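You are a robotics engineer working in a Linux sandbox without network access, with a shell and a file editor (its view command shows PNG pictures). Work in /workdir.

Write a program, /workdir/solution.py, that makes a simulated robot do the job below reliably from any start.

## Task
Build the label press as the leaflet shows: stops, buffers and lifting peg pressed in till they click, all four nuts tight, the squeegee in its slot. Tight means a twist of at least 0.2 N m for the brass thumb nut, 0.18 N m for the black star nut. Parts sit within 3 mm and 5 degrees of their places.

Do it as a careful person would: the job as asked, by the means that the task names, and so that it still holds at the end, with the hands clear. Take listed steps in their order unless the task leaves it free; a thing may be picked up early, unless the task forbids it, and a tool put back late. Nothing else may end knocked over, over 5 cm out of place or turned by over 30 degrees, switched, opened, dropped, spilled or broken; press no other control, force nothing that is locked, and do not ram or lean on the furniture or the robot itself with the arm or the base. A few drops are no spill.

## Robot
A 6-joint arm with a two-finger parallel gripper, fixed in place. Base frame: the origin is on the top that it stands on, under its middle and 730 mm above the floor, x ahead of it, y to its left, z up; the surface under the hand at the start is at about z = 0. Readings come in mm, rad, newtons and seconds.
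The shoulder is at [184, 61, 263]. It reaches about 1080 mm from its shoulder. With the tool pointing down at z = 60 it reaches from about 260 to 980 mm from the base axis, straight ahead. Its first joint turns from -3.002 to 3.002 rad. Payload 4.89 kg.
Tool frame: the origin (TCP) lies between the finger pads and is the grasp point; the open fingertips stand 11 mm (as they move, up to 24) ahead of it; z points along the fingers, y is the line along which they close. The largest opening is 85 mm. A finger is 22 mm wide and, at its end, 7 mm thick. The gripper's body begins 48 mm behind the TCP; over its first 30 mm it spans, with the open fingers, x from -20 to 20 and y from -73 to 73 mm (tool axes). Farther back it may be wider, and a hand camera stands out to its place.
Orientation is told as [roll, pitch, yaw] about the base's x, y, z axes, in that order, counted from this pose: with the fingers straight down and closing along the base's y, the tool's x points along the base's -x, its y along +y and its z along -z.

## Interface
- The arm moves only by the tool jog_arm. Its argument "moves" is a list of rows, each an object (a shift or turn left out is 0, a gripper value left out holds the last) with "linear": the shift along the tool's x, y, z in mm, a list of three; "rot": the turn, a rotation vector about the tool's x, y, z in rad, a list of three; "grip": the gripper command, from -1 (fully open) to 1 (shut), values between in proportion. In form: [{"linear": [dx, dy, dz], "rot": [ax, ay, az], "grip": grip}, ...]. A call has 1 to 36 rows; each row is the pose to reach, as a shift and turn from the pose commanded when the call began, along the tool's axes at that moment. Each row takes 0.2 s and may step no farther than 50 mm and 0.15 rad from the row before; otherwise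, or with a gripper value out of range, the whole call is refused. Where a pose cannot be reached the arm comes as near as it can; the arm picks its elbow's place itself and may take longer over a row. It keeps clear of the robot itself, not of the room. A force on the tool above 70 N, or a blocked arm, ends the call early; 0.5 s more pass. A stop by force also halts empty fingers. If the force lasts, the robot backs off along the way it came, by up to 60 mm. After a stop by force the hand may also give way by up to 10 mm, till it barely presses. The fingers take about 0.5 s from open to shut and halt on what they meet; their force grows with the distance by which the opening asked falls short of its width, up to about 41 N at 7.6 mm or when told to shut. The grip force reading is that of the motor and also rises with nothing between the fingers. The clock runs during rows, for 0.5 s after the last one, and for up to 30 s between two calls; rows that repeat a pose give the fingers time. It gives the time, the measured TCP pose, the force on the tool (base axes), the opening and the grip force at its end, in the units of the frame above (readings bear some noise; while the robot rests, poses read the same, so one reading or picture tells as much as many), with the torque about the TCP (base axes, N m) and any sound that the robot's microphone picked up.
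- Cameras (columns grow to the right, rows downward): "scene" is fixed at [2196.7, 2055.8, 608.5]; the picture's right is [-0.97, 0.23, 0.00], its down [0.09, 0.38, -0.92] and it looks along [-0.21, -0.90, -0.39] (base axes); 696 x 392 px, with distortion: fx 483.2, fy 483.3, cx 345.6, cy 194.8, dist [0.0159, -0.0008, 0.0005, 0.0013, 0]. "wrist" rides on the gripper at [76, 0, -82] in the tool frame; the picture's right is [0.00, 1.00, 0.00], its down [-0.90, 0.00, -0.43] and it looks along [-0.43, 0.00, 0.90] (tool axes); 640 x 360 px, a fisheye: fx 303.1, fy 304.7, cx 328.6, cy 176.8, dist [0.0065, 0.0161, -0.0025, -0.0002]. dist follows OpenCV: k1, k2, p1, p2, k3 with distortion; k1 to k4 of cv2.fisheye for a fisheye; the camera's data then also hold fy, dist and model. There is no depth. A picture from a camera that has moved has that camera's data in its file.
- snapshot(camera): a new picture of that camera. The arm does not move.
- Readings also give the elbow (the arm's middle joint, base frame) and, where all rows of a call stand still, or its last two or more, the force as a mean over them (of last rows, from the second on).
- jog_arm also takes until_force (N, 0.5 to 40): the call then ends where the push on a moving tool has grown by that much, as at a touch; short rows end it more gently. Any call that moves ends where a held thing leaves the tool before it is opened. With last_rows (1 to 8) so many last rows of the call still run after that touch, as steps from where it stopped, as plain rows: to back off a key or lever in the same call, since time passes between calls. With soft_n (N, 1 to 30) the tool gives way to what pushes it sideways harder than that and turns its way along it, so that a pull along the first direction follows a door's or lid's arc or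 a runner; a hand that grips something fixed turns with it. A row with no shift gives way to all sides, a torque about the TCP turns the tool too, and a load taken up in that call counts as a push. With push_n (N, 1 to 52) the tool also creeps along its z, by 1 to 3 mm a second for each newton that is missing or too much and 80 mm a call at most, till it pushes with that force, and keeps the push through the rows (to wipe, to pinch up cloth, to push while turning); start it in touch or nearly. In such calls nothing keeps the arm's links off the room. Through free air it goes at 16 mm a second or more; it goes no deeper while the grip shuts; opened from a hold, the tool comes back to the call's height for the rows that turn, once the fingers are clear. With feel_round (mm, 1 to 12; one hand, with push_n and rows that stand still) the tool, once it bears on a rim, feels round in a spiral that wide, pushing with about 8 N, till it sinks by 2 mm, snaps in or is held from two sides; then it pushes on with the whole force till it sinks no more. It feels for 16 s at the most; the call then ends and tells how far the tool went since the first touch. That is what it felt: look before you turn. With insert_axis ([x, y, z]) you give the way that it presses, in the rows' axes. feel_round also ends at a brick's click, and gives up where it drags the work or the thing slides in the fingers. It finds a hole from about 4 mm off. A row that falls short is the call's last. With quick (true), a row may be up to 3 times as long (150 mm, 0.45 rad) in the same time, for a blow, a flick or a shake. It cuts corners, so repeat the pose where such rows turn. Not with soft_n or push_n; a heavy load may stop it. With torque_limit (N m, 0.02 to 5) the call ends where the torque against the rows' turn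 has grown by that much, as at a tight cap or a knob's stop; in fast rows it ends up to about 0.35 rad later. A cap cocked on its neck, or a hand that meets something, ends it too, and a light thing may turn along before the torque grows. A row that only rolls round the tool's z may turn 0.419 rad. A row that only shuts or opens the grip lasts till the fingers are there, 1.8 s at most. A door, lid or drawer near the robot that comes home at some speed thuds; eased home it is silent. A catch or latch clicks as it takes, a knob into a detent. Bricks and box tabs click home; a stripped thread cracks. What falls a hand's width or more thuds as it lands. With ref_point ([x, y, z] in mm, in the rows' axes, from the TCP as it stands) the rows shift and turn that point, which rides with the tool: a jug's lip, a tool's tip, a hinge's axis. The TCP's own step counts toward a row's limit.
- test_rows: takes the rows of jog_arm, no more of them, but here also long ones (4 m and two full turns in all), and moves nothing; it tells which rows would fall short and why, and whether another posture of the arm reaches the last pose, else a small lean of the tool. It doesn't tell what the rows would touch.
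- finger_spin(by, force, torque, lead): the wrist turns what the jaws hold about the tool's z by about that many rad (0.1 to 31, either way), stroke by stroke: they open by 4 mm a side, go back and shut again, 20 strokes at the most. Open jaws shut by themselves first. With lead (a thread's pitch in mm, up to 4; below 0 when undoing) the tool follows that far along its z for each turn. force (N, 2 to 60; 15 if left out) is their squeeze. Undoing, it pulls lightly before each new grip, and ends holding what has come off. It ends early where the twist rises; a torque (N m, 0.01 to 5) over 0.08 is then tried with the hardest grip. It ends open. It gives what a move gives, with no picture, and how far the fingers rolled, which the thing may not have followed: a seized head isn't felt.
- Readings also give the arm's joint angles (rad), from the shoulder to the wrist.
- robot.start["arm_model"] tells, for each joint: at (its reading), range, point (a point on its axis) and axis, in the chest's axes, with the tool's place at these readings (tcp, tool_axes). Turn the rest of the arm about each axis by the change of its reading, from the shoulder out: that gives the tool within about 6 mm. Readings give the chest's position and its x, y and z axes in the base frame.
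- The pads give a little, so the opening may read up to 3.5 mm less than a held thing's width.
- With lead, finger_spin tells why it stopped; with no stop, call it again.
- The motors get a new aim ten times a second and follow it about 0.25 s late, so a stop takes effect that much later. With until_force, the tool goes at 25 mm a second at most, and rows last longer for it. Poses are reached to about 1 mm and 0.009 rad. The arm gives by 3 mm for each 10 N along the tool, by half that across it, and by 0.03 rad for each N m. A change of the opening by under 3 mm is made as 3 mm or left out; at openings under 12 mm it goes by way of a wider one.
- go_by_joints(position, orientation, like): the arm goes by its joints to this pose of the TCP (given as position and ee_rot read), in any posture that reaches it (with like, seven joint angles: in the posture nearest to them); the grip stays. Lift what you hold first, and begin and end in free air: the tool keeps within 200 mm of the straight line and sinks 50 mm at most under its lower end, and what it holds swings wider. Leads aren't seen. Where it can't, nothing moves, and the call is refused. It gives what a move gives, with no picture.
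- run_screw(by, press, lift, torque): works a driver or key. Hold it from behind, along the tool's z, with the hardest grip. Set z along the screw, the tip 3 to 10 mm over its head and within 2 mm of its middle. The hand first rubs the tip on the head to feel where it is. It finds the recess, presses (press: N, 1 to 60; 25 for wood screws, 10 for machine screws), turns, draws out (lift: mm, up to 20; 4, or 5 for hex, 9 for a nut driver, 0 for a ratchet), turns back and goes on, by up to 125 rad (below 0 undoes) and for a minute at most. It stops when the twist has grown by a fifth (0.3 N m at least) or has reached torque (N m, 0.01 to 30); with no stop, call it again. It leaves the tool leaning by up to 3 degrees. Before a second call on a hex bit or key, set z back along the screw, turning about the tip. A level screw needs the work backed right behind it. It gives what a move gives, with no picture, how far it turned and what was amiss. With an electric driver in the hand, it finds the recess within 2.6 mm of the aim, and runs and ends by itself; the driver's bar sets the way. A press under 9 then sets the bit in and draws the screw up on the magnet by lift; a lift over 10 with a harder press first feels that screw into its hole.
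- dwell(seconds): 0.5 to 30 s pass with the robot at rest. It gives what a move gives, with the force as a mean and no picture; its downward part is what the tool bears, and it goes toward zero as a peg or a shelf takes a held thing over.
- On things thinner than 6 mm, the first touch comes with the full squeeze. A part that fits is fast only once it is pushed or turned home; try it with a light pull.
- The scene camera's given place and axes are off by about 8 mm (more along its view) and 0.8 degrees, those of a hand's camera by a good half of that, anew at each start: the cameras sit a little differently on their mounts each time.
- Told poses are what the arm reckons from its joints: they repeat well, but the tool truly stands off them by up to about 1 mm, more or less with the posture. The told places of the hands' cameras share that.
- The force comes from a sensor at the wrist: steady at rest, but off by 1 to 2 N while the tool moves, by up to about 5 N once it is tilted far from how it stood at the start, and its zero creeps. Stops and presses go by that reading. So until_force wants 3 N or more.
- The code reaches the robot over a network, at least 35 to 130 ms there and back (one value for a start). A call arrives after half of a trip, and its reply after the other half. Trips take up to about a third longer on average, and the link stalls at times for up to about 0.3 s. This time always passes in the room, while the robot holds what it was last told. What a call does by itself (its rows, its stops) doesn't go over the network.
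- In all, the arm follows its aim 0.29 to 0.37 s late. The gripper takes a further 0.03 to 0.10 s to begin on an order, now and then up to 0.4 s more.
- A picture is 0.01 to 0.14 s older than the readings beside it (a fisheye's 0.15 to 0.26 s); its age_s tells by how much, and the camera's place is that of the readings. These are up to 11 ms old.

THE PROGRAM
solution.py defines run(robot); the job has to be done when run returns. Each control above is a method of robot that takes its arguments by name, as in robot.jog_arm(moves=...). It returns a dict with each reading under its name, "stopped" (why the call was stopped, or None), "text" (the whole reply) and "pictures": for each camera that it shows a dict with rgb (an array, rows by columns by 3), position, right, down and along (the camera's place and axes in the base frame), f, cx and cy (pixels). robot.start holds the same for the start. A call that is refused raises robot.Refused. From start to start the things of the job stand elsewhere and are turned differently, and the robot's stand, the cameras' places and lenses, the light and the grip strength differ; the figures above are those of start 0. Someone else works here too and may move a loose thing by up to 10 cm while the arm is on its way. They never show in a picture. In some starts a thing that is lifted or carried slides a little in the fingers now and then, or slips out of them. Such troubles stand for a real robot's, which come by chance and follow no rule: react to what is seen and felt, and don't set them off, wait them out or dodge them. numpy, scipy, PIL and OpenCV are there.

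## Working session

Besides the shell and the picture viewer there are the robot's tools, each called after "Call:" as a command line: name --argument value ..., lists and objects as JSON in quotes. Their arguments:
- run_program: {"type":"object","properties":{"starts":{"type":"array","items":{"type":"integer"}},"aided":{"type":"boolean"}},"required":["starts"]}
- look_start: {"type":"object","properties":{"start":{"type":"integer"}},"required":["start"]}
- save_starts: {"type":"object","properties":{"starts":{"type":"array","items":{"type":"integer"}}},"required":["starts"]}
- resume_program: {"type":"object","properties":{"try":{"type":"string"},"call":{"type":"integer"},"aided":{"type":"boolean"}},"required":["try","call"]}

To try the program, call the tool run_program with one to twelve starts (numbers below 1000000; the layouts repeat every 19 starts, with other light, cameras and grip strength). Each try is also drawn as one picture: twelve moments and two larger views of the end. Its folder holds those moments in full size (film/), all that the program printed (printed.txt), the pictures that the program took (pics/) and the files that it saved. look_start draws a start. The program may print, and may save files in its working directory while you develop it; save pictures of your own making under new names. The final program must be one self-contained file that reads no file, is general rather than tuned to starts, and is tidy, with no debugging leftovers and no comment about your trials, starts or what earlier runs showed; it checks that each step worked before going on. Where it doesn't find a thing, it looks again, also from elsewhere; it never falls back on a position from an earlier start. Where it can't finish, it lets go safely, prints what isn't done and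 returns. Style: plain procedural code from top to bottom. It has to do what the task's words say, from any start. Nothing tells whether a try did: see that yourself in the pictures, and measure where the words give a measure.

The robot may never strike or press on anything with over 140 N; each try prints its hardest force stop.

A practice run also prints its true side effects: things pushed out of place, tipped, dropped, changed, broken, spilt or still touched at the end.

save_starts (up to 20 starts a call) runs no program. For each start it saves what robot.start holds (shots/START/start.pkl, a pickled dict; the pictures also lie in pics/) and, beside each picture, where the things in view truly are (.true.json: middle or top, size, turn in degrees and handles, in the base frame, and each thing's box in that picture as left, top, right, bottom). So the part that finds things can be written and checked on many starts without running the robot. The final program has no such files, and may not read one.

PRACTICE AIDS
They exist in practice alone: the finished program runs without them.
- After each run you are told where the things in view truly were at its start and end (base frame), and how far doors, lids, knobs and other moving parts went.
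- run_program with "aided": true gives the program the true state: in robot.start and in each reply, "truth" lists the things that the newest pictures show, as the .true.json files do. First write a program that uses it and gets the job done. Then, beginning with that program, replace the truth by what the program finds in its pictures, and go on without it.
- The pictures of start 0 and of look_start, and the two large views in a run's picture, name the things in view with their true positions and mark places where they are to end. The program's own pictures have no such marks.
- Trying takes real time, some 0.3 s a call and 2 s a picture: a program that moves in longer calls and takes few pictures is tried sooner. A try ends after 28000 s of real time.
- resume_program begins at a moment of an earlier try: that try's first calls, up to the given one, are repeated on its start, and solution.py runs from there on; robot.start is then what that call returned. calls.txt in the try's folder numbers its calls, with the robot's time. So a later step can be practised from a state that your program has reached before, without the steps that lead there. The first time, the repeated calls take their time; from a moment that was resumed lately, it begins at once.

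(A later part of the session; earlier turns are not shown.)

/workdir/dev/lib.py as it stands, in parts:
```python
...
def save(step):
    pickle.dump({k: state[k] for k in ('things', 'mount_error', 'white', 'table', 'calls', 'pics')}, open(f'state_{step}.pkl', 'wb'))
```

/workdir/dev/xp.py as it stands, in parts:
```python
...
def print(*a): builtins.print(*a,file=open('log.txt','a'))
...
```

```bash
cd /workdir; cat src/d_find.py; cat src/i_job.py
```

```text
from c_eye import *
# ---------------------------------------------------------------- finding by colour

# For each colour: its hue and the spread of that in degrees, and the saturations at which it begins and ends.
HUES = {'red': (-2, 13, 0.42, 2), 'orange': (21, 12, 0.53, 2), 'tan': (26, 9, 0.45, 0.66), 'brown': (25, 22, 0.18, 0.5),
        'yellow': (52, 18, 0.25, 4), 'green': (158, 35, 0.13, 2), 'blue': (220, 22, 0.33, 2),
        'purple': (270, 30, 0.2, 2), 'coloured': (0, 400, 0.1, 2)}
LEVEL = np.array([20, 20, 0.01, 1e-4, 1e-4, 0.2])
FREE = np.array([6, 6, 6, 0.15, 0.15, 0.15])
SURE = 0.32


def ramp(value, zero, one):
    return np.clip((value - zero) / (one - zero), 0, 1)


def balance_white(views):
    """Take the table top, which fills most of an overview, as grey."""
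    rgb = np.concatenate([view['rgb'][:200:4, ::4].reshape(-1, 3) for view in views])
    rgb = rgb[(rgb.min(1) > 0.4 * np.median(rgb)) & (rgb.max(1) < 245)]
    tints = rgb / rgb.mean(1, keepdims=True)
    state['white'] = np.median(tints[size(tints - np.median(tints, 0)) < 0.12], 0)


def likeness(view, colour):
    """For each pixel, from 0 to 1, how much it is of a colour."""
    if 'hsv' not in view:
        rgb = cv2.GaussianBlur(view['rgb'], (0, 0), 0.7) / state['white'] / np.median(view['rgb'])
        view['hsv'] = cv2.split(cv2.cvtColor(rgb.astype(np.float32), cv2.COLOR_RGB2HSV))
    if colour not in view:
        hue, saturation, value = view['hsv']
        if colour == 'dark':
            view[colour] = ramp(value, 1.05, 0.7) * ramp(saturation * (value + 0.15), 0.17, 0.09)
        elif colour == 'light':
            view[colour] = ramp(value, 0.4, 2.0) * ramp(saturation, 0.28, 0.16)
        else:
            centre, spread, least, most = HUES[colour]
            if colour == 'yellow':
                saturation = saturation * (1 + 2 * ramp(value, 1.8, 2.3))  # Brass turns pale where it gleams.
            view[colour] = ramp(np.abs((hue - centre + 180) % 360 - 180), spread, 0.6 * spread)
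            view[colour] *= ramp(np.minimum(saturation - least, most - saturation), -0.05, 0.05)
            if colour == 'tan':
                view[colour] *= ramp(value, 0.3, 0.9)
    return view[colour]


def blank(image, view, shape, margin):
    """Clear the pixels of an image at which a view shows a shape."""
    for solid in solids(shape):
        outline = cv2.convexHull(project(view, hull(solid)).astype(np.int32))
        cv2.fillConvexPoly(image, outline, 0)
        cv2.polylines(image, [outline], True, 0, margin)


def seen_at(view, points):
    """The pixels of points, and for each a weight that is high where the view is free, near and steep."""
    if 'free' not in view:
        rows, columns = view['rgb'].shape[:2]
        view['free'] = in_picture(view, grid(range(rows), range(columns))[:, ::-1]).reshape(rows, -1).astype(np.float32)
        blank(view['free'], view, view['fingers'], 9)
    pixels, lines = project(view, points).astype(np.float32), camera(view)[:3, 3] - points
    return pixels, sample(view['free'], pixels) * lines[..., 2] ** 4 / (lines * lines).sum(-1) ** 3 * 1e6


def colour_at(views, sights, colour):
    total = sum(sample(likeness(view, colour), pixels) * weight for view, (pixels, weight) in zip(views, sights))
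    return (total / (sum(weight for _, weight in sights) + 1e-3)).astype(np.float32)


def marks(kind):
    return MARKS.get(kind) or (PARTS[kind][1], solids(SHAPES[kind]), [s for s in SHAPES[kind] if s[0] == 'hole'])


def outline_from_above(kind, rest, pitch):
    """A pattern that is positive where a thing shows its colour and negative round it, and the height of that top."""
    _, marked, bare = marks(kind)
    marked, bare = moved(marked, rest), [solid for solid in moved(bare, rest) if abs(solid[1][2, 2]) > 0.7]
    rim = max(4.0, 3 * pitch)
    count = int((size(corners(marked)[:, :2]).max() + rim) / pitch) + 1
    steps = (np.arange(-3 * count - 1, 3 * count + 2)) * pitch / 3
    points = grid(steps, steps, [-100])
    inside = blocked(marked, points, 1e5 * Z).any(0)
    if bare:
        inside &= ~blocked(bare, points, 1e5 * Z).any(0)
    inside = inside.reshape(len(steps), -1)
    around = ~inside & (cv2.distanceTransform(np.uint8(~inside), cv2.DIST_L2, 3) * pitch / 3 < rim)
    pattern = cv2.resize(np.float32(inside / inside.mean() - around / around.mean()), None, None, 1 / 3, 1 / 3, cv2.INTER_AREA)
    z = hull(marked[0])[:, 2]
    return pattern / pattern.size, z[z >= z.mean() - 0.1].mean()


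def guesses(views, kind, centre, reach, levels, count, known, plans):
    """The poses round a point at which the colours best suit a kind of thing, each with its contrast."""
    span = size(corners(marks(kind)[1])[:, :2]).max()
    pitch = 1.5 if span < 70 else 2.5 if span < 120 else 5.0
    xs, ys = (np.arange(-r, r + 1, pitch) + c for c, r in zip(centre, np.add(reach, 0.0)))
    found = []

    def clear(plan, points):
        cv2.fillConvexPoly(plan, cv2.convexHull(np.int32((points[:, 1::-1] - (ys[0], xs[0])) / pitch + 0.5)), 0)

    for rest in rests(kind):
        pattern, top = outline_from_above(kind, rest, pitch)
        turns = 1 if kind in ROUND and abs(rest[2, 2]) > 0.9 else int(np.clip(span / pitch / 2, 4, 16)) * 4
        half = np.abs(pattern - pattern[::-1, ::-1]).sum() < 0.05 and turns > 1
        yaws = np.arange(turns // 2 if half else turns) * 2 * np.pi / turns
        peak, choice = np.zeros((len(xs), len(ys))), np.zeros((len(xs), len(ys), 2))
        for level in levels[:2] if kind == 'squeegee' else levels:
            key = pitch, round((level + top) / 4) * 4
            if key not in plans:
                plans[key] = [seen_at(view, grid(xs, ys, key[1:]).reshape(len(xs), -1, 3)) for view in views]
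            plan = colour_at(views, plans[key], marks(kind)[0])
            for points in map(hull, solids(known)):
                if points[:, 2].min() - 4 < level + top < points[:, 2].max() + 3:
                    clear(plan, points)
            for yaw in yaws if plan.max() > 0.25 else ():
                turn = cv2.getRotationMatrix2D(((len(pattern) - 1) / 2,) * 2, np.degrees(yaw), 1)
                contrast = cv2.filter2D(plan, -1, cv2.warpAffine(pattern, turn, pattern.shape))
                choice[contrast > peak] = level, yaw
                peak = np.maximum(peak, contrast)
        peak[peak < cv2.dilate(peak, np.ones((7, 7)))] = 0
        for _ in range(count):
            i, j = np.unravel_index(peak.argmax(), peak.shape)
            if peak[i, j] < 0.15:
                break
            level, yaw = choice[i, j]
            T = flat(xs[i], ys[j], level, yaw) @ rest
            points = corners(moved(SHAPES[kind], T))
            pivot = points.min(0) + points.max(0)
            one_sided = kind in PEGS + ('screen', 'hinge bar') and turns > 1 or kind not in PARTS
            found += [(U, peak[i, j]) for U in (T, flat(*pivot[:2], 0, np.pi) @ T)[:1 + one_sided]]
            clear(peak, points)
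    return found


def find_fixture(views, kind, centre, reach, others=()):
    """The base or one of the boards, as a thing with a pose and a score; a poor fit is tried again from round about."""
    def fitted(T, odds):
        T, share = fit(views, SHAPES[kind], T, LEVEL, others, (14, 9, 6, 4, 2.5, 2))
        return {'kind': kind, 'pose': T, 'score': share * odds, 'odds': odds}

    found, plans = [{'score': 0}], {}
    for left_out in ((), others) if others else ((),):
        for T, contrast in guesses(views, kind, centre, reach, (0,), 3, left_out, plans):
            found += [fitted(T @ flat(0, 0, 0, quarter), min(contrast / 0.3, 1)) for quarter in (0, np.pi / 2)]
    for thing in sorted(found, key=lambda thing: -thing['score'])[:3]:
        if thing['score'] > 0.2 and best(found)['score'] < 0.65:
            found += [fitted(thing['pose'] @ flat(x, y, 0, yaw), thing['odds'])
                      for x, y, yaw in grid((-30, 0, 30), (-30, 0, 30), np.arange(4) * np.pi / 2)]
    return best(found)


def find_leaflet(views):
    """The leaflet, by its three rows of five drawings."""
    columns = np.arange(-160, 161, 80)
    drawn = grid([0], np.r_[columns - 20, columns + 20], (40, 127, 215))
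    plain = np.r_[grid([0], columns - 14, (3, 168, 257, 285)), grid([0], (-206, 206), (40, 127, 215))]
    places = grid(np.arange(60, 400, 7), np.arange(-800, 0, 9), np.arange(-0.5, 0.5, 0.05))
    scores = []
    for part in np.array_split(places, 8):
        x, y, z = apply(LEAFLET_LEAN, np.r_[drawn, plain]).T
        cos, sin = np.cos(part[:, 2:]), np.sin(part[:, 2:])
        points = np.stack([part[:, :1] + cos * x - sin * y, part[:, 1:2] + sin * x + cos * y, z + 0 * cos], -1)
        sights = [seen_at(view, points) for view in views]
        coloured, light = colour_at(views, sights, 'coloured'), colour_at(views, sights, 'light')
        scores.append(coloured[:, :len(drawn)].mean(1) + (light - coloured)[:, len(drawn):].mean(1))
    x, y, yaw = places[np.concatenate(scores).argmax()]
    T, share = fit(views, SHAPES['leaflet'], flat(x, y, 0, yaw), LEVEL, reaches=(10, 6, 4, 2.5))
    return {'kind': 'leaflet', 'pose': T, 'score': share}


def find_table(views, fixtures):
    """The pose of the table top, by its edges; the base and the boards stand in a row along its middle."""
    offsets = {'base': 0, 'fittings board': 300, 'screen board': -300}
    spot = np.median([thing['pose'][:2, 3] - (0, offsets[thing['kind']]) for thing in fixtures], 0)
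    return fit(views, TABLE, flat(*spot, 0), (30, 30, 0.01, 1e-4, 1e-4, 0.01), shape_of(*fixtures), (20, 14, 9, 6, 4, 2.5))[0]


def inside_table(point):
    """How far a point lies inside the table's edge."""
    _, place, half = TABLE[0]
    return (half - np.abs(apply(inv(state['table'] @ place), point)))[:2].min() if 'table' in state else np.inf


def heights(shape, points):
    """The height of the highest surface of a shape, or of the table, over each point."""
    shape = solids(shape)
    if not shape:
        return np.zeros(len(points))
    tops = np.array([hull(solid)[:, 2].max() for solid in shape])
    return (blocked(shape, points * (1, 1, 0), points.mean(0) + 1e5 * Z) * tops[:, None]).max(0)


def judge(views, kind, T, slack, reaches, others, axes=np.eye(3)):
    """Fit a part to the views, and score it by its edges and by the step in colour across its outline."""
    T, share = fit(views, SHAPES[kind], T, slack, others, reaches, axes)
    colour, marked, _ = marks(kind)
    values, inside = [np.zeros(2)], [np.array([True, False])]
    for view in views:
        _, pixels, normals, _ = visible_edges(view, marked, T, others)
        if len(pixels):
            probes, eye = np.r_[pixels + 2.5 * normals, pixels - 2.5 * normals], camera(view)[:3, 3]
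            values.append(sample(likeness(view, colour), probes[None])[0])
            inside.append(blocked(moved(marked, T), eye + 2000 * sight_lines(view, probes), eye).any(0))
    values, inside = np.concatenate(values), np.concatenate(inside)
    contrast = max(values[inside].mean() - values[~inside].mean(), 0)
    return {'kind': kind, 'pose': T, 'score': share * np.sqrt(contrast), 'share': share, 'contrast': contrast}


def best(found):
    return max(found, key=lambda thing: thing['score'])


def nearest_views(views, point, count=4):
    weights = [seen_at(view, point[None, None])[1].item() for view in views]
    return [views[i] for i in np.argsort(weights)[::-1][:count] if weights[i] > 0]


def inside_of(kind, T):
    """Points spread through a part, from its middle out; a peg's shank is left out."""
    ends = corners(SHAPES[kind])
    return np.linspace(middle({'kind': kind, 'pose': T}), apply(T, ends[ends[:, 2] >= 0]), 9)[:-1].reshape(-1, 3)


def overlaps(thing, shape):
    return np.mean(distances(shape, inside_of(thing['kind'], thing['pose'])).min(0) < 0) > 0.12


def weigh_up(views, kind, T, known):
    """Fit a part as resting squarely on each surface under it, and then as propped up at a slant."""
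    points = inside_of(kind, T)
    views, others = nearest_views(views, points[0]), near(known, points[0], 160)
    reaches, slides = ((10, 7, 5, 3, 2, 1.5), (0, -8, 8)) if kind == 'squeegee' else ((5, 3, 2, 1.5), (0,))
    starts = [shifted(T, (*slide * T[:2, 0], level - bottom(kind, T)))
              for level in np.unique(heights(others, points).round())[:4] for slide in slides]
    found = max((judge(views, kind, start, LEVEL, reaches, others) for start in starts),
                key=lambda thing: thing['score'] - overlaps(thing, others) - 0.002 * thing['pose'][2, 3])
    if kind not in ROUND + ('squeegee',) or abs(T[2, 2]) < 0.9 or kind in PEGS and T[2, 2] > 0.9:
        slanted = judge(views, kind, found['pose'], FREE, (7, 5, 4, 3, 2, 1.5) if kind == 'strip' else (3, 2, 1.5), others)
        if slanted['score'] > found['score'] + 0.06:
            found = dict(slanted, score=slanted['score'] - 0.06)
    if kind in PEGS and T[2, 2] > 0.9:  # A peg stands upright only in a hole.
        holes = np.array([place[:2, 3] for sort, place, _ in known if sort == 'hole'])
        odds = 1 if size(holes - found['pose'][:2, 3]).min() < 4.5 else 0.6
    else:
        odds = 1 if T[2, 2] > 0.9 or kind in PEGS and abs(T[2, 2]) < 0.1 else 0.85
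    return dict(found, score=found['score'] * odds)


def find_parts(views, wanted, centre, reach, known):
    """The loose parts round a point, other than the known things; wanted tells how many of each kind are sought."""
    tops = heights(shape_of(*known), grid(*(np.arange(c - r, c + r, 12) for c, r in zip(centre, reach)), [0]))
    levels, taken, plans = np.unique(np.round(tops[tops < 50] / 9)) * 9, [], {}
    state['all'] = []  # dev
    for colour in ('purple', 'orange', 'blue', 'red', 'yellow', 'dark', 'light', 'tan'):
        kinds = [kind for kind in wanted if wanted[kind] > 0 and PARTS[kind][1] == colour]
        shape, count = shape_of(*known, *taken), sum(wanted[kind] for kind in kinds) + 3
        alike = [thing for thing in known + taken if thing['kind'] in PARTS and PARTS[thing['kind']][1] in (colour, 'orange')]
        for view in views if kinds else ():
            blank(likeness(view, colour), view, shape_of(*alike), 3)
        found = [weigh_up(views, kind, T, shape) for kind in kinds
                 for T, _ in guesses(views, kind, centre, reach, levels, count, shape, plans)]
        state['all'] += found  # dev
        for thing in sorted(found, key=lambda thing: -thing['score']):
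            left = wanted[thing['kind']] - sum(other['kind'] == thing['kind'] for other in taken)
            is_possible = inside_table(middle(thing)) > 0 and not overlaps(thing, shape_of(*known, *taken))
            if thing['score'] > SURE and left and is_possible:
                taken.append(thing)
    return taken
from h_plan import *
# ---------------------------------------------------------------- handling a part

# The slack and the reaches with which a held part is measured: where it was gripped, or wherever it may have slid.
< truncated lines 274-300 >
...e['reading']['finger_gap'] - plan['width'] < 2


def take(part, plan):
    """Grip a part where a last look shows it."""
    def pick(height):
        return over_grip(part['pose'] @ plan['grip'], height)

    part['pose'] = part['pose'] @ plan['spin']
    set_gap(plan['width'] + OPENING)
    travel(pick(plan['above'] + 30))
    if not measure(part, [look()], (3, 3, 0.3, 0.02, 0.02, 0.08)):
        raise Mishap(f"the {part['kind']} is not where it was")
    go(pick(plan['above'] + 3), pace=15, rest=0, until_force=10)
    short = lower(pick(plan['rise']), 6)
    note('   pick short', short, state['reading']['contact_force'])  # dev
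    if short > 2.5:
        state['margin'] += 3
        raise Mishap(f"the fingers did not get down beside the {part['kind']}")
    if short > 0.8:
        rise(0.8)
    set_gap(0)
    note('   gap', state['reading']['finger_gap'], plan['width'], state['reading']['contact_force'])  # dev
    if not is_held(plan):
        raise Mishap(f"the fingers did not get the {part['kind']}")
    state.update(margin=0, vain_presses=0)
    state['held'] = {'part': part, 'hold': inv(tool()) @ part['pose'], 'from': tool(), **plan}


def held_points():
    return corners(moved(SHAPES[state['held']['part']['kind']], state['held']['hold']))


def follow_hand():
    """Bring the held part's pose up to date."""
    held = state['held']
    held['part']['pose'] = tool() @ held['hold']
    if not is_held(held):
        raise Mishap(f"the {held['part']['kind']} slipped out of the fingers")


def aim(group, host):
    """Measure the held part and what it goes on in one view; tells how far the part has slid in the fingers."""
    held, view = state['held'], look()
    part, axes = held['part'], tool()[:3, :3]
    follow_hand()
    if not refit([view], group, host):
        raise Mishap(f"the {group[0]['kind']} is not where it was")
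    expected = middle(part)
    others = near(scenery(part), expected, 160)
    kept = judge([view], part['kind'], part['pose'], *KEPT, others, axes)
    slid = max((judge([view], part['kind'], shifted(part['pose'], -drop * Z), *SLID, others, axes)
                for drop in ((0,) if part['kind'] in ROUND else (0, 6, 12))), key=lambda seen: seen['share'])
    if slid['share'] > kept['share'] + 0.28:
        note('   slid', slid['pose'][:3, 3] - part['pose'][:3, 3], kept['share'], slid['share'])  # dev
        part['pose'] = slid['pose']
    if not measure(part, [view], *KEPT, axes, 0.2):
        raise Mishap(f"the {part['kind']} has shifted in the fingers")
    held['hold'] = inv(tool()) @ part['pose']
    return size(middle(part) - expected)


def correct_depth(error):
    """Take it that the held part is higher than was thought, on the line along which the camera saw it."""
    held = state['held']
    sight = unit(middle(held['part']) - apply(tool(), MOUNT[:3, 3]))
    held['hold'] = inv(tool()) @ shifted(held['part']['pose'], error * sight / min(sight[2], -0.5))


def fit_in(group, host):
    """Carry the held part to its place on a host that is one of a group, and lower it in."""
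    held = state['held']
    kind, on_host = held['part']['kind'], inv(host['pose']) @ held['place'] @ held['turn']
    entry, allowance = ENTRY[kind]
    depth = entry - 2.2 if kind in NUTS else held['lift']
    deep_enough = entry - 3 if kind in PEGS else max(depth + 1.2, allowance + 0.5)
    depth += 0.2 if held['lift'] > 0.2 and kind not in NUTS else -0.7

    def over(height, aside=(0, 0)):
        return shifted(host['pose'] @ on_host @ inv(held['hold']), (*aside, height))

    def left():
        return tool()[2, 3] - over(0)[2, 3]

    def sink(aside, height):
        go(over(entry + 2, aside), pace=6, until_force=10)
        lower(over(height, aside))
        follow_hand()

    travel(over(entry + 14), held_points())
    if kind in NUTS:  # A nut goes only a little way onto its stud, so the stud's tip is felt first.
        aim(group, host)
        sink(3 * tool()[:2, 1], entry - 5)
        note('   stud felt', left() - entry, state['reading']['contact_force'])  # dev
        if abs(entry + 0.5 - left()) > 0.7:
            correct_depth(entry + 0.5 - left())
        rise(14)
    rings = [radius * np.array([np.cos(angle), np.sin(angle)])
             for radius, count in ((1, 6), (2, 10)) for angle in np.arange(count) * 2 * np.pi / count]
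    for attempt, aside in enumerate([(0, 0)] * 2 + rings):
        if attempt < 2:
            aim(group, host)
        sink(aside, depth)
        note('   fit_in', attempt, aside, 'left', left(), 'depth', depth, state['reading']['contact_force'], state['reading']['moment'])  # dev
        if host['kind'] == 'screen' and left() < entry + 1:  # The lifting peg fits too tightly to slide in.
            push_down(32, over(depth + 0.5 if depth > 0 else -4)[2, 3])
        elif kind in PEGS and deep_enough < left() < entry + 1 and attempt < 2:
            call('jog_arm', moves=[{}] * 2, push_n=8, feel_round=3, insert_axis=(-tool()[2, :3]).tolist())
            note('   felt', tool()[:3, 3] - over(0)[:3, 3], state['reading']['contact_force'])  # dev
        follow_hand()
        if left() < deep_enough + (4 if attempt and kind not in ROUND else 0):
            if kind in NUTS and aim(group, host) > 1.1:
                raise Mishap(f'the {kind} has slid in the fingers and may not be on its stud')
            return
        if left() > entry + 8:
            raise Mishap(f'something is in the way of the {kind}')
        if left() > entry + 1:
            correct_depth(entry - left())
        rise(max(entry - left(), 0) + (2 if attempt else 14))
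    raise Mishap(f'the {kind} does not go in')


def set_down(T):
    """Carry the held part to where the tool is at T, and lower it till it rests; tells how far it stayed above."""
    travel(raised(T, held_points()), held_points())
    go(shifted(T, 22 * Z), pace=15, rest=0, until_force=8)
    short = lower(T, 4)
    follow_hand()
    return short


def let_go():
    held, state['held'] = state['held'], None
    set_gap(held['width'] + OPENING)
    rise(45)


def tighten(nut):
    """Spin the held nut down its stud till it is tight."""
    start = tool()[2, 3]
    for _ in range(6):
        stopped = call('finger_spin', by=31, lead=PITCH[nut['kind']], torque=0.3)
        note('   spin', tool()[2, 3] - start, str(stopped)[:60])  # dev
        if stopped:
            break
    nut['pose'] = shifted(nut['pose'], (tool()[2, 3] - start) * Z)
    nut['tight'] = 'torque asked' in (stopped or '')


def touch(part):
    """Put the shut fingertips on the top of a part."""
    points = corners(shape_of(part))
    spot = np.r_[middle(part)[:2], points[:, 2].max()]
    poses = np.array([hand_pose(spot, yaw, lean) @ pose(-fingertip(0) * Z)
                      for yaw, lean in grid(np.arange(24) * np.pi / 12, (0, 0.25))])
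    cost, _ = crowding(poses, np.zeros(len(poses)), height_maps(scenery(part, *things('leaflet'))), 2)
    cost += 0.1 * size(poses[:, :3, 0] - tool()[:3, 0])
    T = next((poses[j] for j in np.argsort(cost) if np.isfinite(cost[j]) and route(tool(), shifted(poses[j], 8 * Z))), None)
    if T is None:
        raise Mishap(f"the fingertips cannot get at the {part['kind']}")
    set_gap(0)
    travel(shifted(T, 8 * Z))
    lower(shifted(T, -8 * Z), 4)


def push_down(limit, floor=0.0):
    """Push till there is a click, the force passes a limit or the tool is down at a floor; it gives way sideways
    so as not to cock a peg."""
    at_rest = np.array(state['reading']['contact_force'])
    for _ in range(18):
        force = state['reading']['contact_force'] - at_rest
        note('    press', force, tool()[:3, 3], state['clicked'])  # dev
        if state['clicked'] or force[2] > limit or tool()[2, 3] < floor or go(shifted(tool(), (*0.15 * force[:2], -2))):
            break
    go(shifted(tool(), 0.27 * max(state['reading']['contact_force'][2] - at_rest[2], 0) * Z), pace=4)


def press_in(peg):
    """Press a peg that stands in its hole till it clicks."""
    touch(peg)
    push_down(50)
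    felt_top = apply(tool(), fingertip(0) * Z)[2]
    rise(45)
    if not state['clicked']:
        state['vain_presses'] += 1
        peg['pose'] = shifted(peg['pose'], (felt_top - corners(shape_of(peg))[:, 2].max()) * Z)
        raise Mishap(f"the {peg['kind']} did not click")


def nudge(part):
    """Draw a part with the fingertips, for as long as they stay on it, to where it can be gripped."""
    shift = plan_nudge(part)
    touch(part)
    start, count = tool()[:3, 3], int(np.ceil(size(shift) / 12))
    note('   nudge', shift, state['reading']['contact_force'], tool()[:3, 3])  # dev
    for _ in range(count):
        if go(shifted(tool(), shift / count), pace=2, rest=0, push_n=8) or tool()[2, 3] < start[2] - 4:
            break
    note('   nudged', state['reading']['contact_force'], tool()[:3, 3])  # dev
    spot = middle(part) + tool()[:3, 3] - start
    rise(30)
    state['margin'] = 0
    forget([part])
    search(part['kind'], spot)


# ---------------------------------------------------------------- the job

def is_at(part, goal):
    """Whether a part is at its place; a peg or a nut may still have to go down."""
    kind = part['kind']
    off = inv(goal) @ part['pose']
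    turn = size(swing(Z, off[:3, 2])) if kind in ROUND else min(size(turn_of(off @ alike)) for alike in symmetries(kind))
    shift = off[:3, 3] if kind in ROUND else apply(inv(goal), middle(part)) - middle({'kind': kind, 'pose': np.eye(4)})
    return size(shift[:2]) < 2.8 and -4 < shift[2] < (9 if kind in ROUND else 4) and turn < (0.2 if kind in ROUND else 0.08)


def advance(part, host, place):
    """Take a part one move nearer to its place on its host."""
    kind, goal = part['kind'], host['pose'] @ pose(place)
    plan = plan_way(part, goal, 2) or plan_way(part, goal, 2, firmly=False)
    note('  plan', describe(part), plan and ('goal' if plan['place'] is goal else plan['place'][:3, 3], plan['width'], plan['lift']))  # dev
    if plan is None:
        return nudge(part)
    is_on_stud, is_in_hole = kind in NUTS and is_at(part, goal), kind in PEGS and plan['place'][2, 2] > 0.9
    take(part, plan)
    if plan['place'] is goal:
        if not is_on_stud:
            fit_in(press_so_far(), host)
        if kind in NUTS:
            tighten(part)
    elif is_in_hole:
        fit_in(things('fittings board'), things('fittings board')[0])
    elif set_down(shifted(plan['place'] @ plan['turn'] @ inv(state['held']['hold']), plan['lift'] * Z)) > 5:
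        state['margin'] += 3
        raise Mishap(f'something is in the way of the {kind}')
    let_go()
    view = look()
    if plan['place'] is goal:
        refit([view], press_so_far())
    part['pose'] = (host['pose'] @ pose(place) if plan['place'] is goal else plan['place']) @ plan['turn']
    if not (measure(part, [view], (0.6, 0.6, 3, 0.02, 0.02, 0.02) if plan['place'] is goal else (3, 3, 0.3, 0.02, 0.02, 0.1))
            or is_in_hole and measure(part, [view], (0.6, 0.6, 4, 0.1, 0.1, 0.02), (12, 8, 5, 3, 2, 1.5), least=0.5)):
        raise Mishap(f'the {kind} is not where it was put')


def recover(part, attempt):
    """Put back what the hand holds and look where things are, from other sides and more widely as attempts mount up."""
    held, yaw = state.get('held'), (0, 1.6, -1.6)[attempt // 2 % 3]
    if held and is_held(held):
        set_down(held['from'])
    if held:
        part['pose'] = tool() @ held['hold']
        let_go()
    else:
        set_gap(state['reading']['finger_gap'] + 4)
    check_fixture(press_so_far())
    reach = span_of(part['kind']) + 45
    views = look_over(middle(part), (reach, reach), max(2.3 * reach, 175), yaw)
    if not measure(part, views, (2, 2, 2, 0.05, 0.05, 0.05), least=0.45):
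        search(part['kind'], middle(part), views)
    if state['margin'] or attempt % 4 == 3:
        survey_board(next(name for name in BOARDS if part['kind'] in BOARDS[name][0]), yaw)


def do_step(kind, host_kind, place):
    """Bring a part to its place and make it fast there; tells whether that was done."""
    host = next(thing for thing in press_so_far() if thing['kind'] == host_kind)
    part, upset = {'kind': kind, 'pose': pose((*BENCH[0], 0))}, False
    state.update(clicked=False, vain_presses=0)

    def promise(thing):
        is_in_the_way = size(middle(thing) - goal[:3, 3]) < 70
        return 9 * is_at(thing, goal) + 4 * is_in_the_way + thing['pose'][2, 2] + thing['score']

    for attempt in range(16):
        try:
            if upset or not loose(kind):
                recover(part, attempt)
            upset, goal = False, host['pose'] @ pose(place)
            if not loose(kind):
                return False
            part = max(loose(kind), key=promise)
            is_jammed = state['vain_presses'] > 1
            if not is_at(part, goal) or is_jammed or kind in NUTS and not part.get('tight'):
                advance(part, host, place)
                continue
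            if kind in PEGS and not state['clicked']:
                press_in(part)
            if kind in PEGS + HINGED:
                part['pose'] = goal
            elif kind not in NUTS:
                part['pose'] = shifted(part['pose'], (middle({'kind': kind, 'pose': goal}) - middle(part)) * Z)
            part['built'] = True
            return True
        except Mishap as mishap:
            print(f'{kind}: {mishap}')
            note('  MISHAP', mishap)  # dev
            upset = True
    return False


def centre_hinge():
    """Slide what turns with the hinge to the middle of its play."""
    base, strip = things('base')[0], things('strip')[0]
    for _ in range(3):
        off = np.mean([apply(inv(base['pose']), middle(thing))[1] for thing in things('hinge bar', 'screen')])
        note('  hinge off', [apply(inv(base['pose']), middle(thing))[:2] for thing in things('hinge bar', 'screen')])  # dev
        plan = abs(off) > 1.2 and plan_move(strip, plan_picks(strip), strip['pose'], 0.6)
        if not plan:
            return
        take(strip, plan)
        go(shifted(tool(), -off * base['pose'][:3, 1]), pace=1)
        let_go()
        refit([look()], press_so_far())


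def run(robot):
    state.update(robot=robot, reading=robot.start, things=[])
    done = 0
    try:
        survey()
        for step in STEPS:
            note('STEP', done, step); save(done)  # dev
            if not do_step(*step):
                break
            done += 1
        else:
            centre_hinge()
    except Mishap as mishap:
        print(mishap)
    if state.get('held'):
        lower(shifted(tool(), -tool()[2, 3] * Z))
        let_go()
    set_gap(state['reading']['finger_gap'] + OPENING)
    go(raised(tool(), height=150), pace=20)
    for thing in press_so_far(): note('final', thing['kind'], apply(inv(things('base')[0]['pose']), thing['pose'][:3, 3]))  # dev
    print('The press is built.' if done == len(STEPS) else 'Not done: ' + ', '.join(step[0] for step in STEPS[done:]))
    note('END', done)  # dev
```

```bash
cd /workdir; ls runs/070_start322/pics | grep png | sed -n '55,80p' | tr '\n' ' '; python3 - <<'E'
from PIL import Image
import glob
fs=sorted(glob.glob('runs/070_start322/pics/*_wrist.png'))
fs=[f for f in fs if 303<=int(f.split('/')[-1][:3])<=326][:6]
print(fs)
im=Image.new('RGB',(640*2,360*3))
for i,f in enumerate(fs): im.paste(Image.open(f),((i%2)*640,(i//2)*360))
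im.resize((1066,900)).save('dev/v.png')
E
sed -n 1,32p src/i_job.py
```

```text
297_wrist.png 303_wrist.png 310_wrist.png 316_wrist.png 320_wrist.png 327_wrist.png 333_wrist.png 338_wrist.png 347_wrist.png 349_wrist.png 351_wrist.png 354_wrist.png 356_wrist.png 358_wrist.png 360_wrist.png 362_wrist.png 364_wrist.png 366_wrist.png 368_wrist.png 370_wrist.png 372_wrist.png 374_wrist.png 376_wrist.png 378_wrist.png 381_wrist.png 383_wrist.png ['runs/070_start322/pics/303_wrist.png', 'runs/070_start322/pics/310_wrist.png', 'runs/070_start322/pics/316_wrist.png', 'runs/070_start322/pics/320_wrist.png']
from h_plan import *
# ---------------------------------------------------------------- handling a part

# The slack and the reaches with which a held part is measured: where it was gripped, or wherever it may have slid.
KEPT = (1, 1, 0.15, 0.006, 0.01, 0.006), (4, 2.5, 1.5)
SLID = (5, 1, 5, 0.02, 0.2, 0.02), (14, 9, 6, 4, 2.5, 1.5)


def measure(part, views, slack, reaches=(6, 4, 2.5, 1.5), axes=np.eye(3), least=SURE):
    """Correct a part's pose by some views; tells whether it is where it was."""
    seen = judge(views, part['kind'], part['pose'], slack, reaches, near(scenery(part), middle(part), 160), axes)
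    note('   measure', part['kind'], seen['pose'][:3, 3] - part['pose'][:3, 3], turn_of(seen['pose'] @ inv(part['pose'])) * 1000, seen['score'], seen['share'], seen['contrast'])  # dev
    is_there = (seen['score'] > least or seen['contrast'] > max(0.55, 1.7 * least)
                or PARTS[part['kind']][1] == 'light' and seen['share'] > 0.55)
    if is_there:
        part['pose'] = seen['pose']
    return is_there


def lower(T, force=5.0):
    """Go gently to T or till the hand meets something; tells how far it stayed above T."""
    go(T, pace=2, rest=1, until_force=force)
    return tool()[2, 3] - T[2, 3]


def rise(height):
    go(over_grip(tool(), height), pace=15, rest=1)


def is_held(plan):
    return -4.5 < state['reading']['finger_gap'] - plan['width'] < 2
```

View /workdir/dev/v.png

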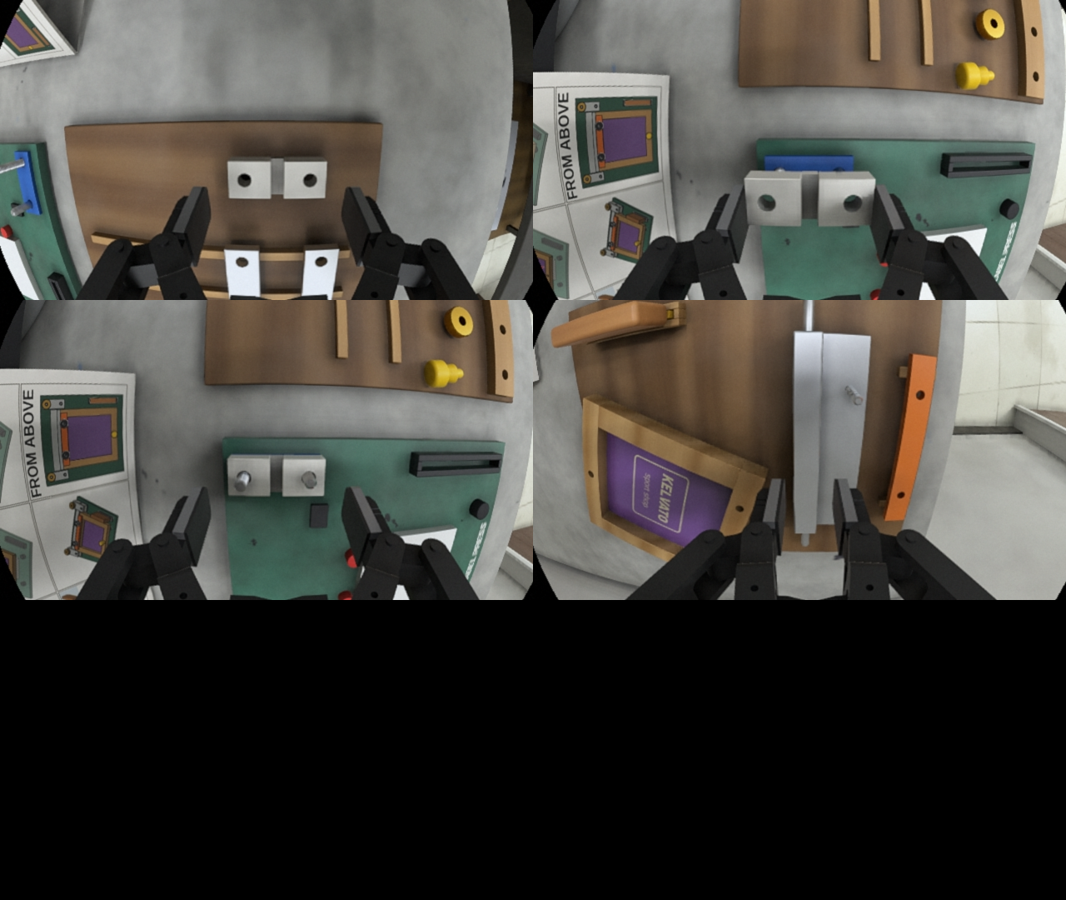

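```bash
cd /workdir; python3 - <<'E'
from PIL import Image, ImageDraw
ns=[338,347,349,351,354,356,358,360,362]
im=Image.new('RGB',(640*3,360*3))
for i,n in enumerate(ns):
    p=Image.open(f'runs/070_start322/pics/{n}_wrist.png').convert('RGB'); ImageDraw.Draw(p).text((4,4),str(n),fill='yellow'); im.paste(p,((i%3)*640,(i//3)*360))
im.resize((1440,810)).save('dev/v.png')
E
cut -c1-100 runs/070_start322/calls.txt | sed -n '280,300p' | tr '\n' ';'; ls runs/070_start322 runs/070_start322/pics | head -12
```

```text
280 601.2 s jog_arm;281 602.7 s jog_arm;282 604.5 s jog_arm;283 604.6 s snapshot;284 607.7 s jog_arm;285 608.7 s jog_arm;286 612.4 s jog_arm;287 612.7 s snapshot;288 614.6 s jog_arm;289 619.4 s jog_arm;290 620.8 s jog_arm;291 622.7 s jog_arm;292 625.5 s jog_arm;293 628.7 s jog_arm;294 628.9 s snapshot;295 631.1 s jog_arm;296 633.9 s jog_arm;297 635.1 s jog_arm;298 636.9 s jog_arm;299 637.0 s snapshot;300 639.9 s jog_arm;runs/070_start322:
calls.txt
film
film.png
pics
printed.txt
solution.py

runs/070_start322/pics:
000_scene.json
000_scene.png
000_wrist.json
```

View /workdir/dev/v.png

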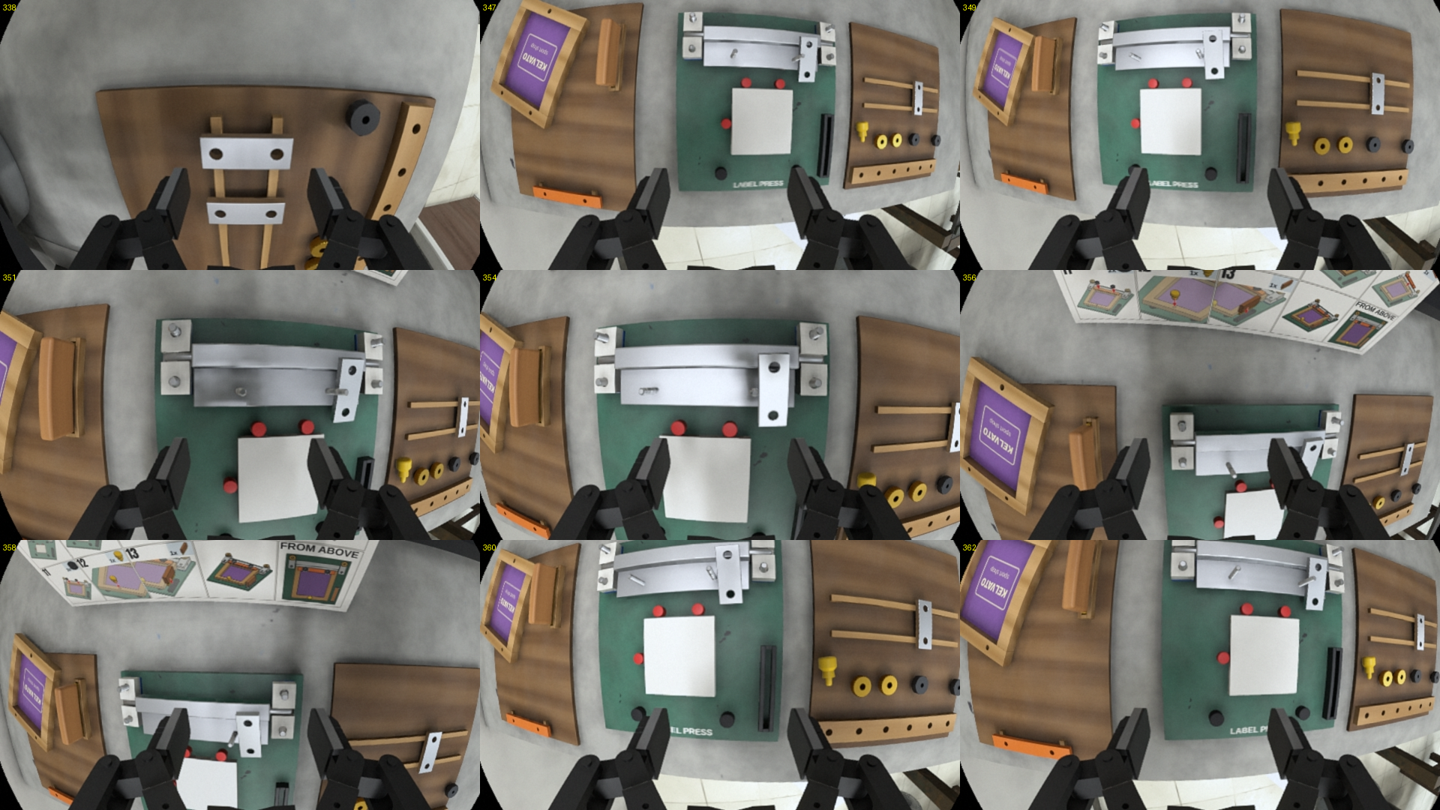

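```bash
cd /workdir; sed -n '/^def fit(/,$p' src/c_eye.py; cat runs/070_start322/pics/354_wrist.json; cat dev/w.py | head -40; cat dev/mkexp.py; sed -n '/^def scenery/,/^def /p;/^def things/,/^def /p' src/*.py
```

```text
def fit(views, shape, T, slack, others=(), reaches=(4, 2.5, 1.5), axes=np.eye(3), calibrate=False):
    """Move a shape till its edges lie on those in the views; gives its pose and the share of edges found.

    The slack tells how far it may shift along and turn about each of the axes. With calibrate, the camera's seat
    on its mount is corrected too."""
    first, to_axes = T, np.eye(12)
    to_axes[:3, :3] = to_axes[3:6, 3:6] = axes.T @ T[:3, :3]
    stiffness = to_axes.T / np.square(np.r_[slack, [10] * 3 + [0.015] * 3 if calibrate else [1e-6] * 6]) @ to_axes
    for reach in reaches:
        rows, misses, worths, total = [], [], [], 0
        for view in views:
            points, pixels, normals, worth = visible_edges(view, shape, T, others)
            if len(points) == 0:
                continue
            miss, strength = find_edges(view, pixels, normals, reach)
            seen = inv(camera(view)) @ T
            q = apply(seen, points)
            pull = np.stack([((to_pixels(view, q + 0.01 * e) - pixels) * normals).sum(1) * 100 for e in (X, Y, Z)], 1)
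            own = pull @ seen[:3, :3]
            rows.append(np.c_[own, np.cross(points, own), -pull, -np.cross(q, pull)][strength > 7])
            misses.append(miss[strength > 7])
            worths.append(worth[strength > 7])
            total += worth.sum()
        if total < 2.5:
            return first, 0.0
        J, miss = np.concatenate(rows), np.concatenate(misses)
        gone = inv(first) @ T
        gone, step = np.r_[gone[:3, 3], turn_of(gone), np.zeros(6)], np.zeros(12)
        for width in (0.8, 0.6, 0.45, 0.3, 0.25, 0.25):
            weighted = J.T / (1 + ((miss - J @ step) / (width * reach)) ** 2) ** 2
            step = np.linalg.solve(weighted @ J + stiffness, weighted @ miss - stiffness @ gone)
        T = T @ pose(step[:3], step[3:6])
        if calibrate:
            state['mount_error'] = state['mount_error'] @ pose(step[6:9], step[9:])
    return T, float(np.concatenate(worths) @ (np.abs(miss - J @ step) < 0.8) / total)
{"position": [371.3, -305.0, 218.7], "right": [-0.0023, 0.9984, -0.0563], "down": [0.9953, 0.0078, 0.097], "along": [0.0973, -0.0558, -0.9937], "f": 303.1, "cx": 328.6, "cy": 176.8, "fy": 304.7, "dist": [0.0065, 0.0161, -0.0025, -0.0002], "model": "fisheye", "age_s": 0.229}import sys,glob; sys.path.insert(0,'/workdir/dev')
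import subprocess; subprocess.run('cd /workdir; python3 build.py lib',shell=True) if 'nobuild' not in sys.argv else None
from lib import *
from mont import mont
def load(n,pat='02[0-4]'):
    V,state['mount_error'],state['white'],state['things']=pickle.load(open(sorted(glob.glob(f'/workdir/runs/{pat}_start{n}/survey.pkl'))[-1],'rb')); return fat(V)
def overlay(view,items,scale=3,crop=None,others=(),pad=15):
    im=cv2.resize(np.clip(view['rgb'],0,255).astype(np.uint8)[:,:,::-1],None,fx=scale,fy=scale,interpolation=cv2.INTER_CUBIC).copy()
    allp=[np.zeros((0,2))]
    for shape,T in items:
        p,px,n,_=visible_edges(view,shape,T,others); allp.append(px)
        for q in px: cv2.circle(im,(int(round((q[0]+.5)*scale-.5)),int(round((q[1]+.5)*scale-.5))),1 if scale>2 else 0,(0,255,0),-1)
    if crop:
        a=np.concatenate(allp)
        if len(a)==0: return im[:10,:10]
        x0,y0=np.maximum(a.min(0)-pad,0).astype(int); x1,y1=(a.max(0)+pad).astype(int)
        im=im[y0*scale:y1*scale,x0*scale:x1*scale]
    return im
import json
def run_view(run,p,gap=30):
    f=sorted(glob.glob(f'/workdir/runs/{run}*/pics/*wrist.png'),key=lambda x:int(x.split('/')[-1].split('_')[0]))[p]  # p as in the log: 0 is the start picture
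    pic=json.load(open(f[:-3]+'json')); pic['rgb']=cv2.imread(f)[:,:,::-1]
    v=make_view(pic,np.eye(4),gap); return make_view(pic,v['told']@inv(MOUNT),gap)
def run_state(run,step):
    state.update(pickle.load(open(glob.glob(f'/workdir/runs/{run}*/state_{step}.pkl')[0],'rb')))
def world(n):
    V=load(n); state['mount_error'],state['things']=pickle.load(open(f'/workdir/dev/world_{n}.pkl','rb'))
    state['table']=find_table(V[:4],things('base','fittings board','screen board')); return V
import sys,pickle,subprocess
run,body,step=sys.argv[1],open(sys.argv[2]).read(),(sys.argv[3] if len(sys.argv)>3 else '18')
data=open(f'/workdir/runs/{run}/state_{step}.pkl','rb').read()
open('/workdir/dev/tail.py','w').write(f'DATA = {data!r}\n'+body)
subprocess.run('cd /workdir; python3 build.py dev/tail.py',shell=True)
def things(*kinds):
    return [thing for thing in state['things'] if thing['kind'] in kinds]


def scenery(*but):
def scenery(*but):
    """The shapes of all that is known on the table, but for some things."""
    return shape_of(*(thing for thing in state['things'] if not any(thing is other for other in but)))


def room(points):
```

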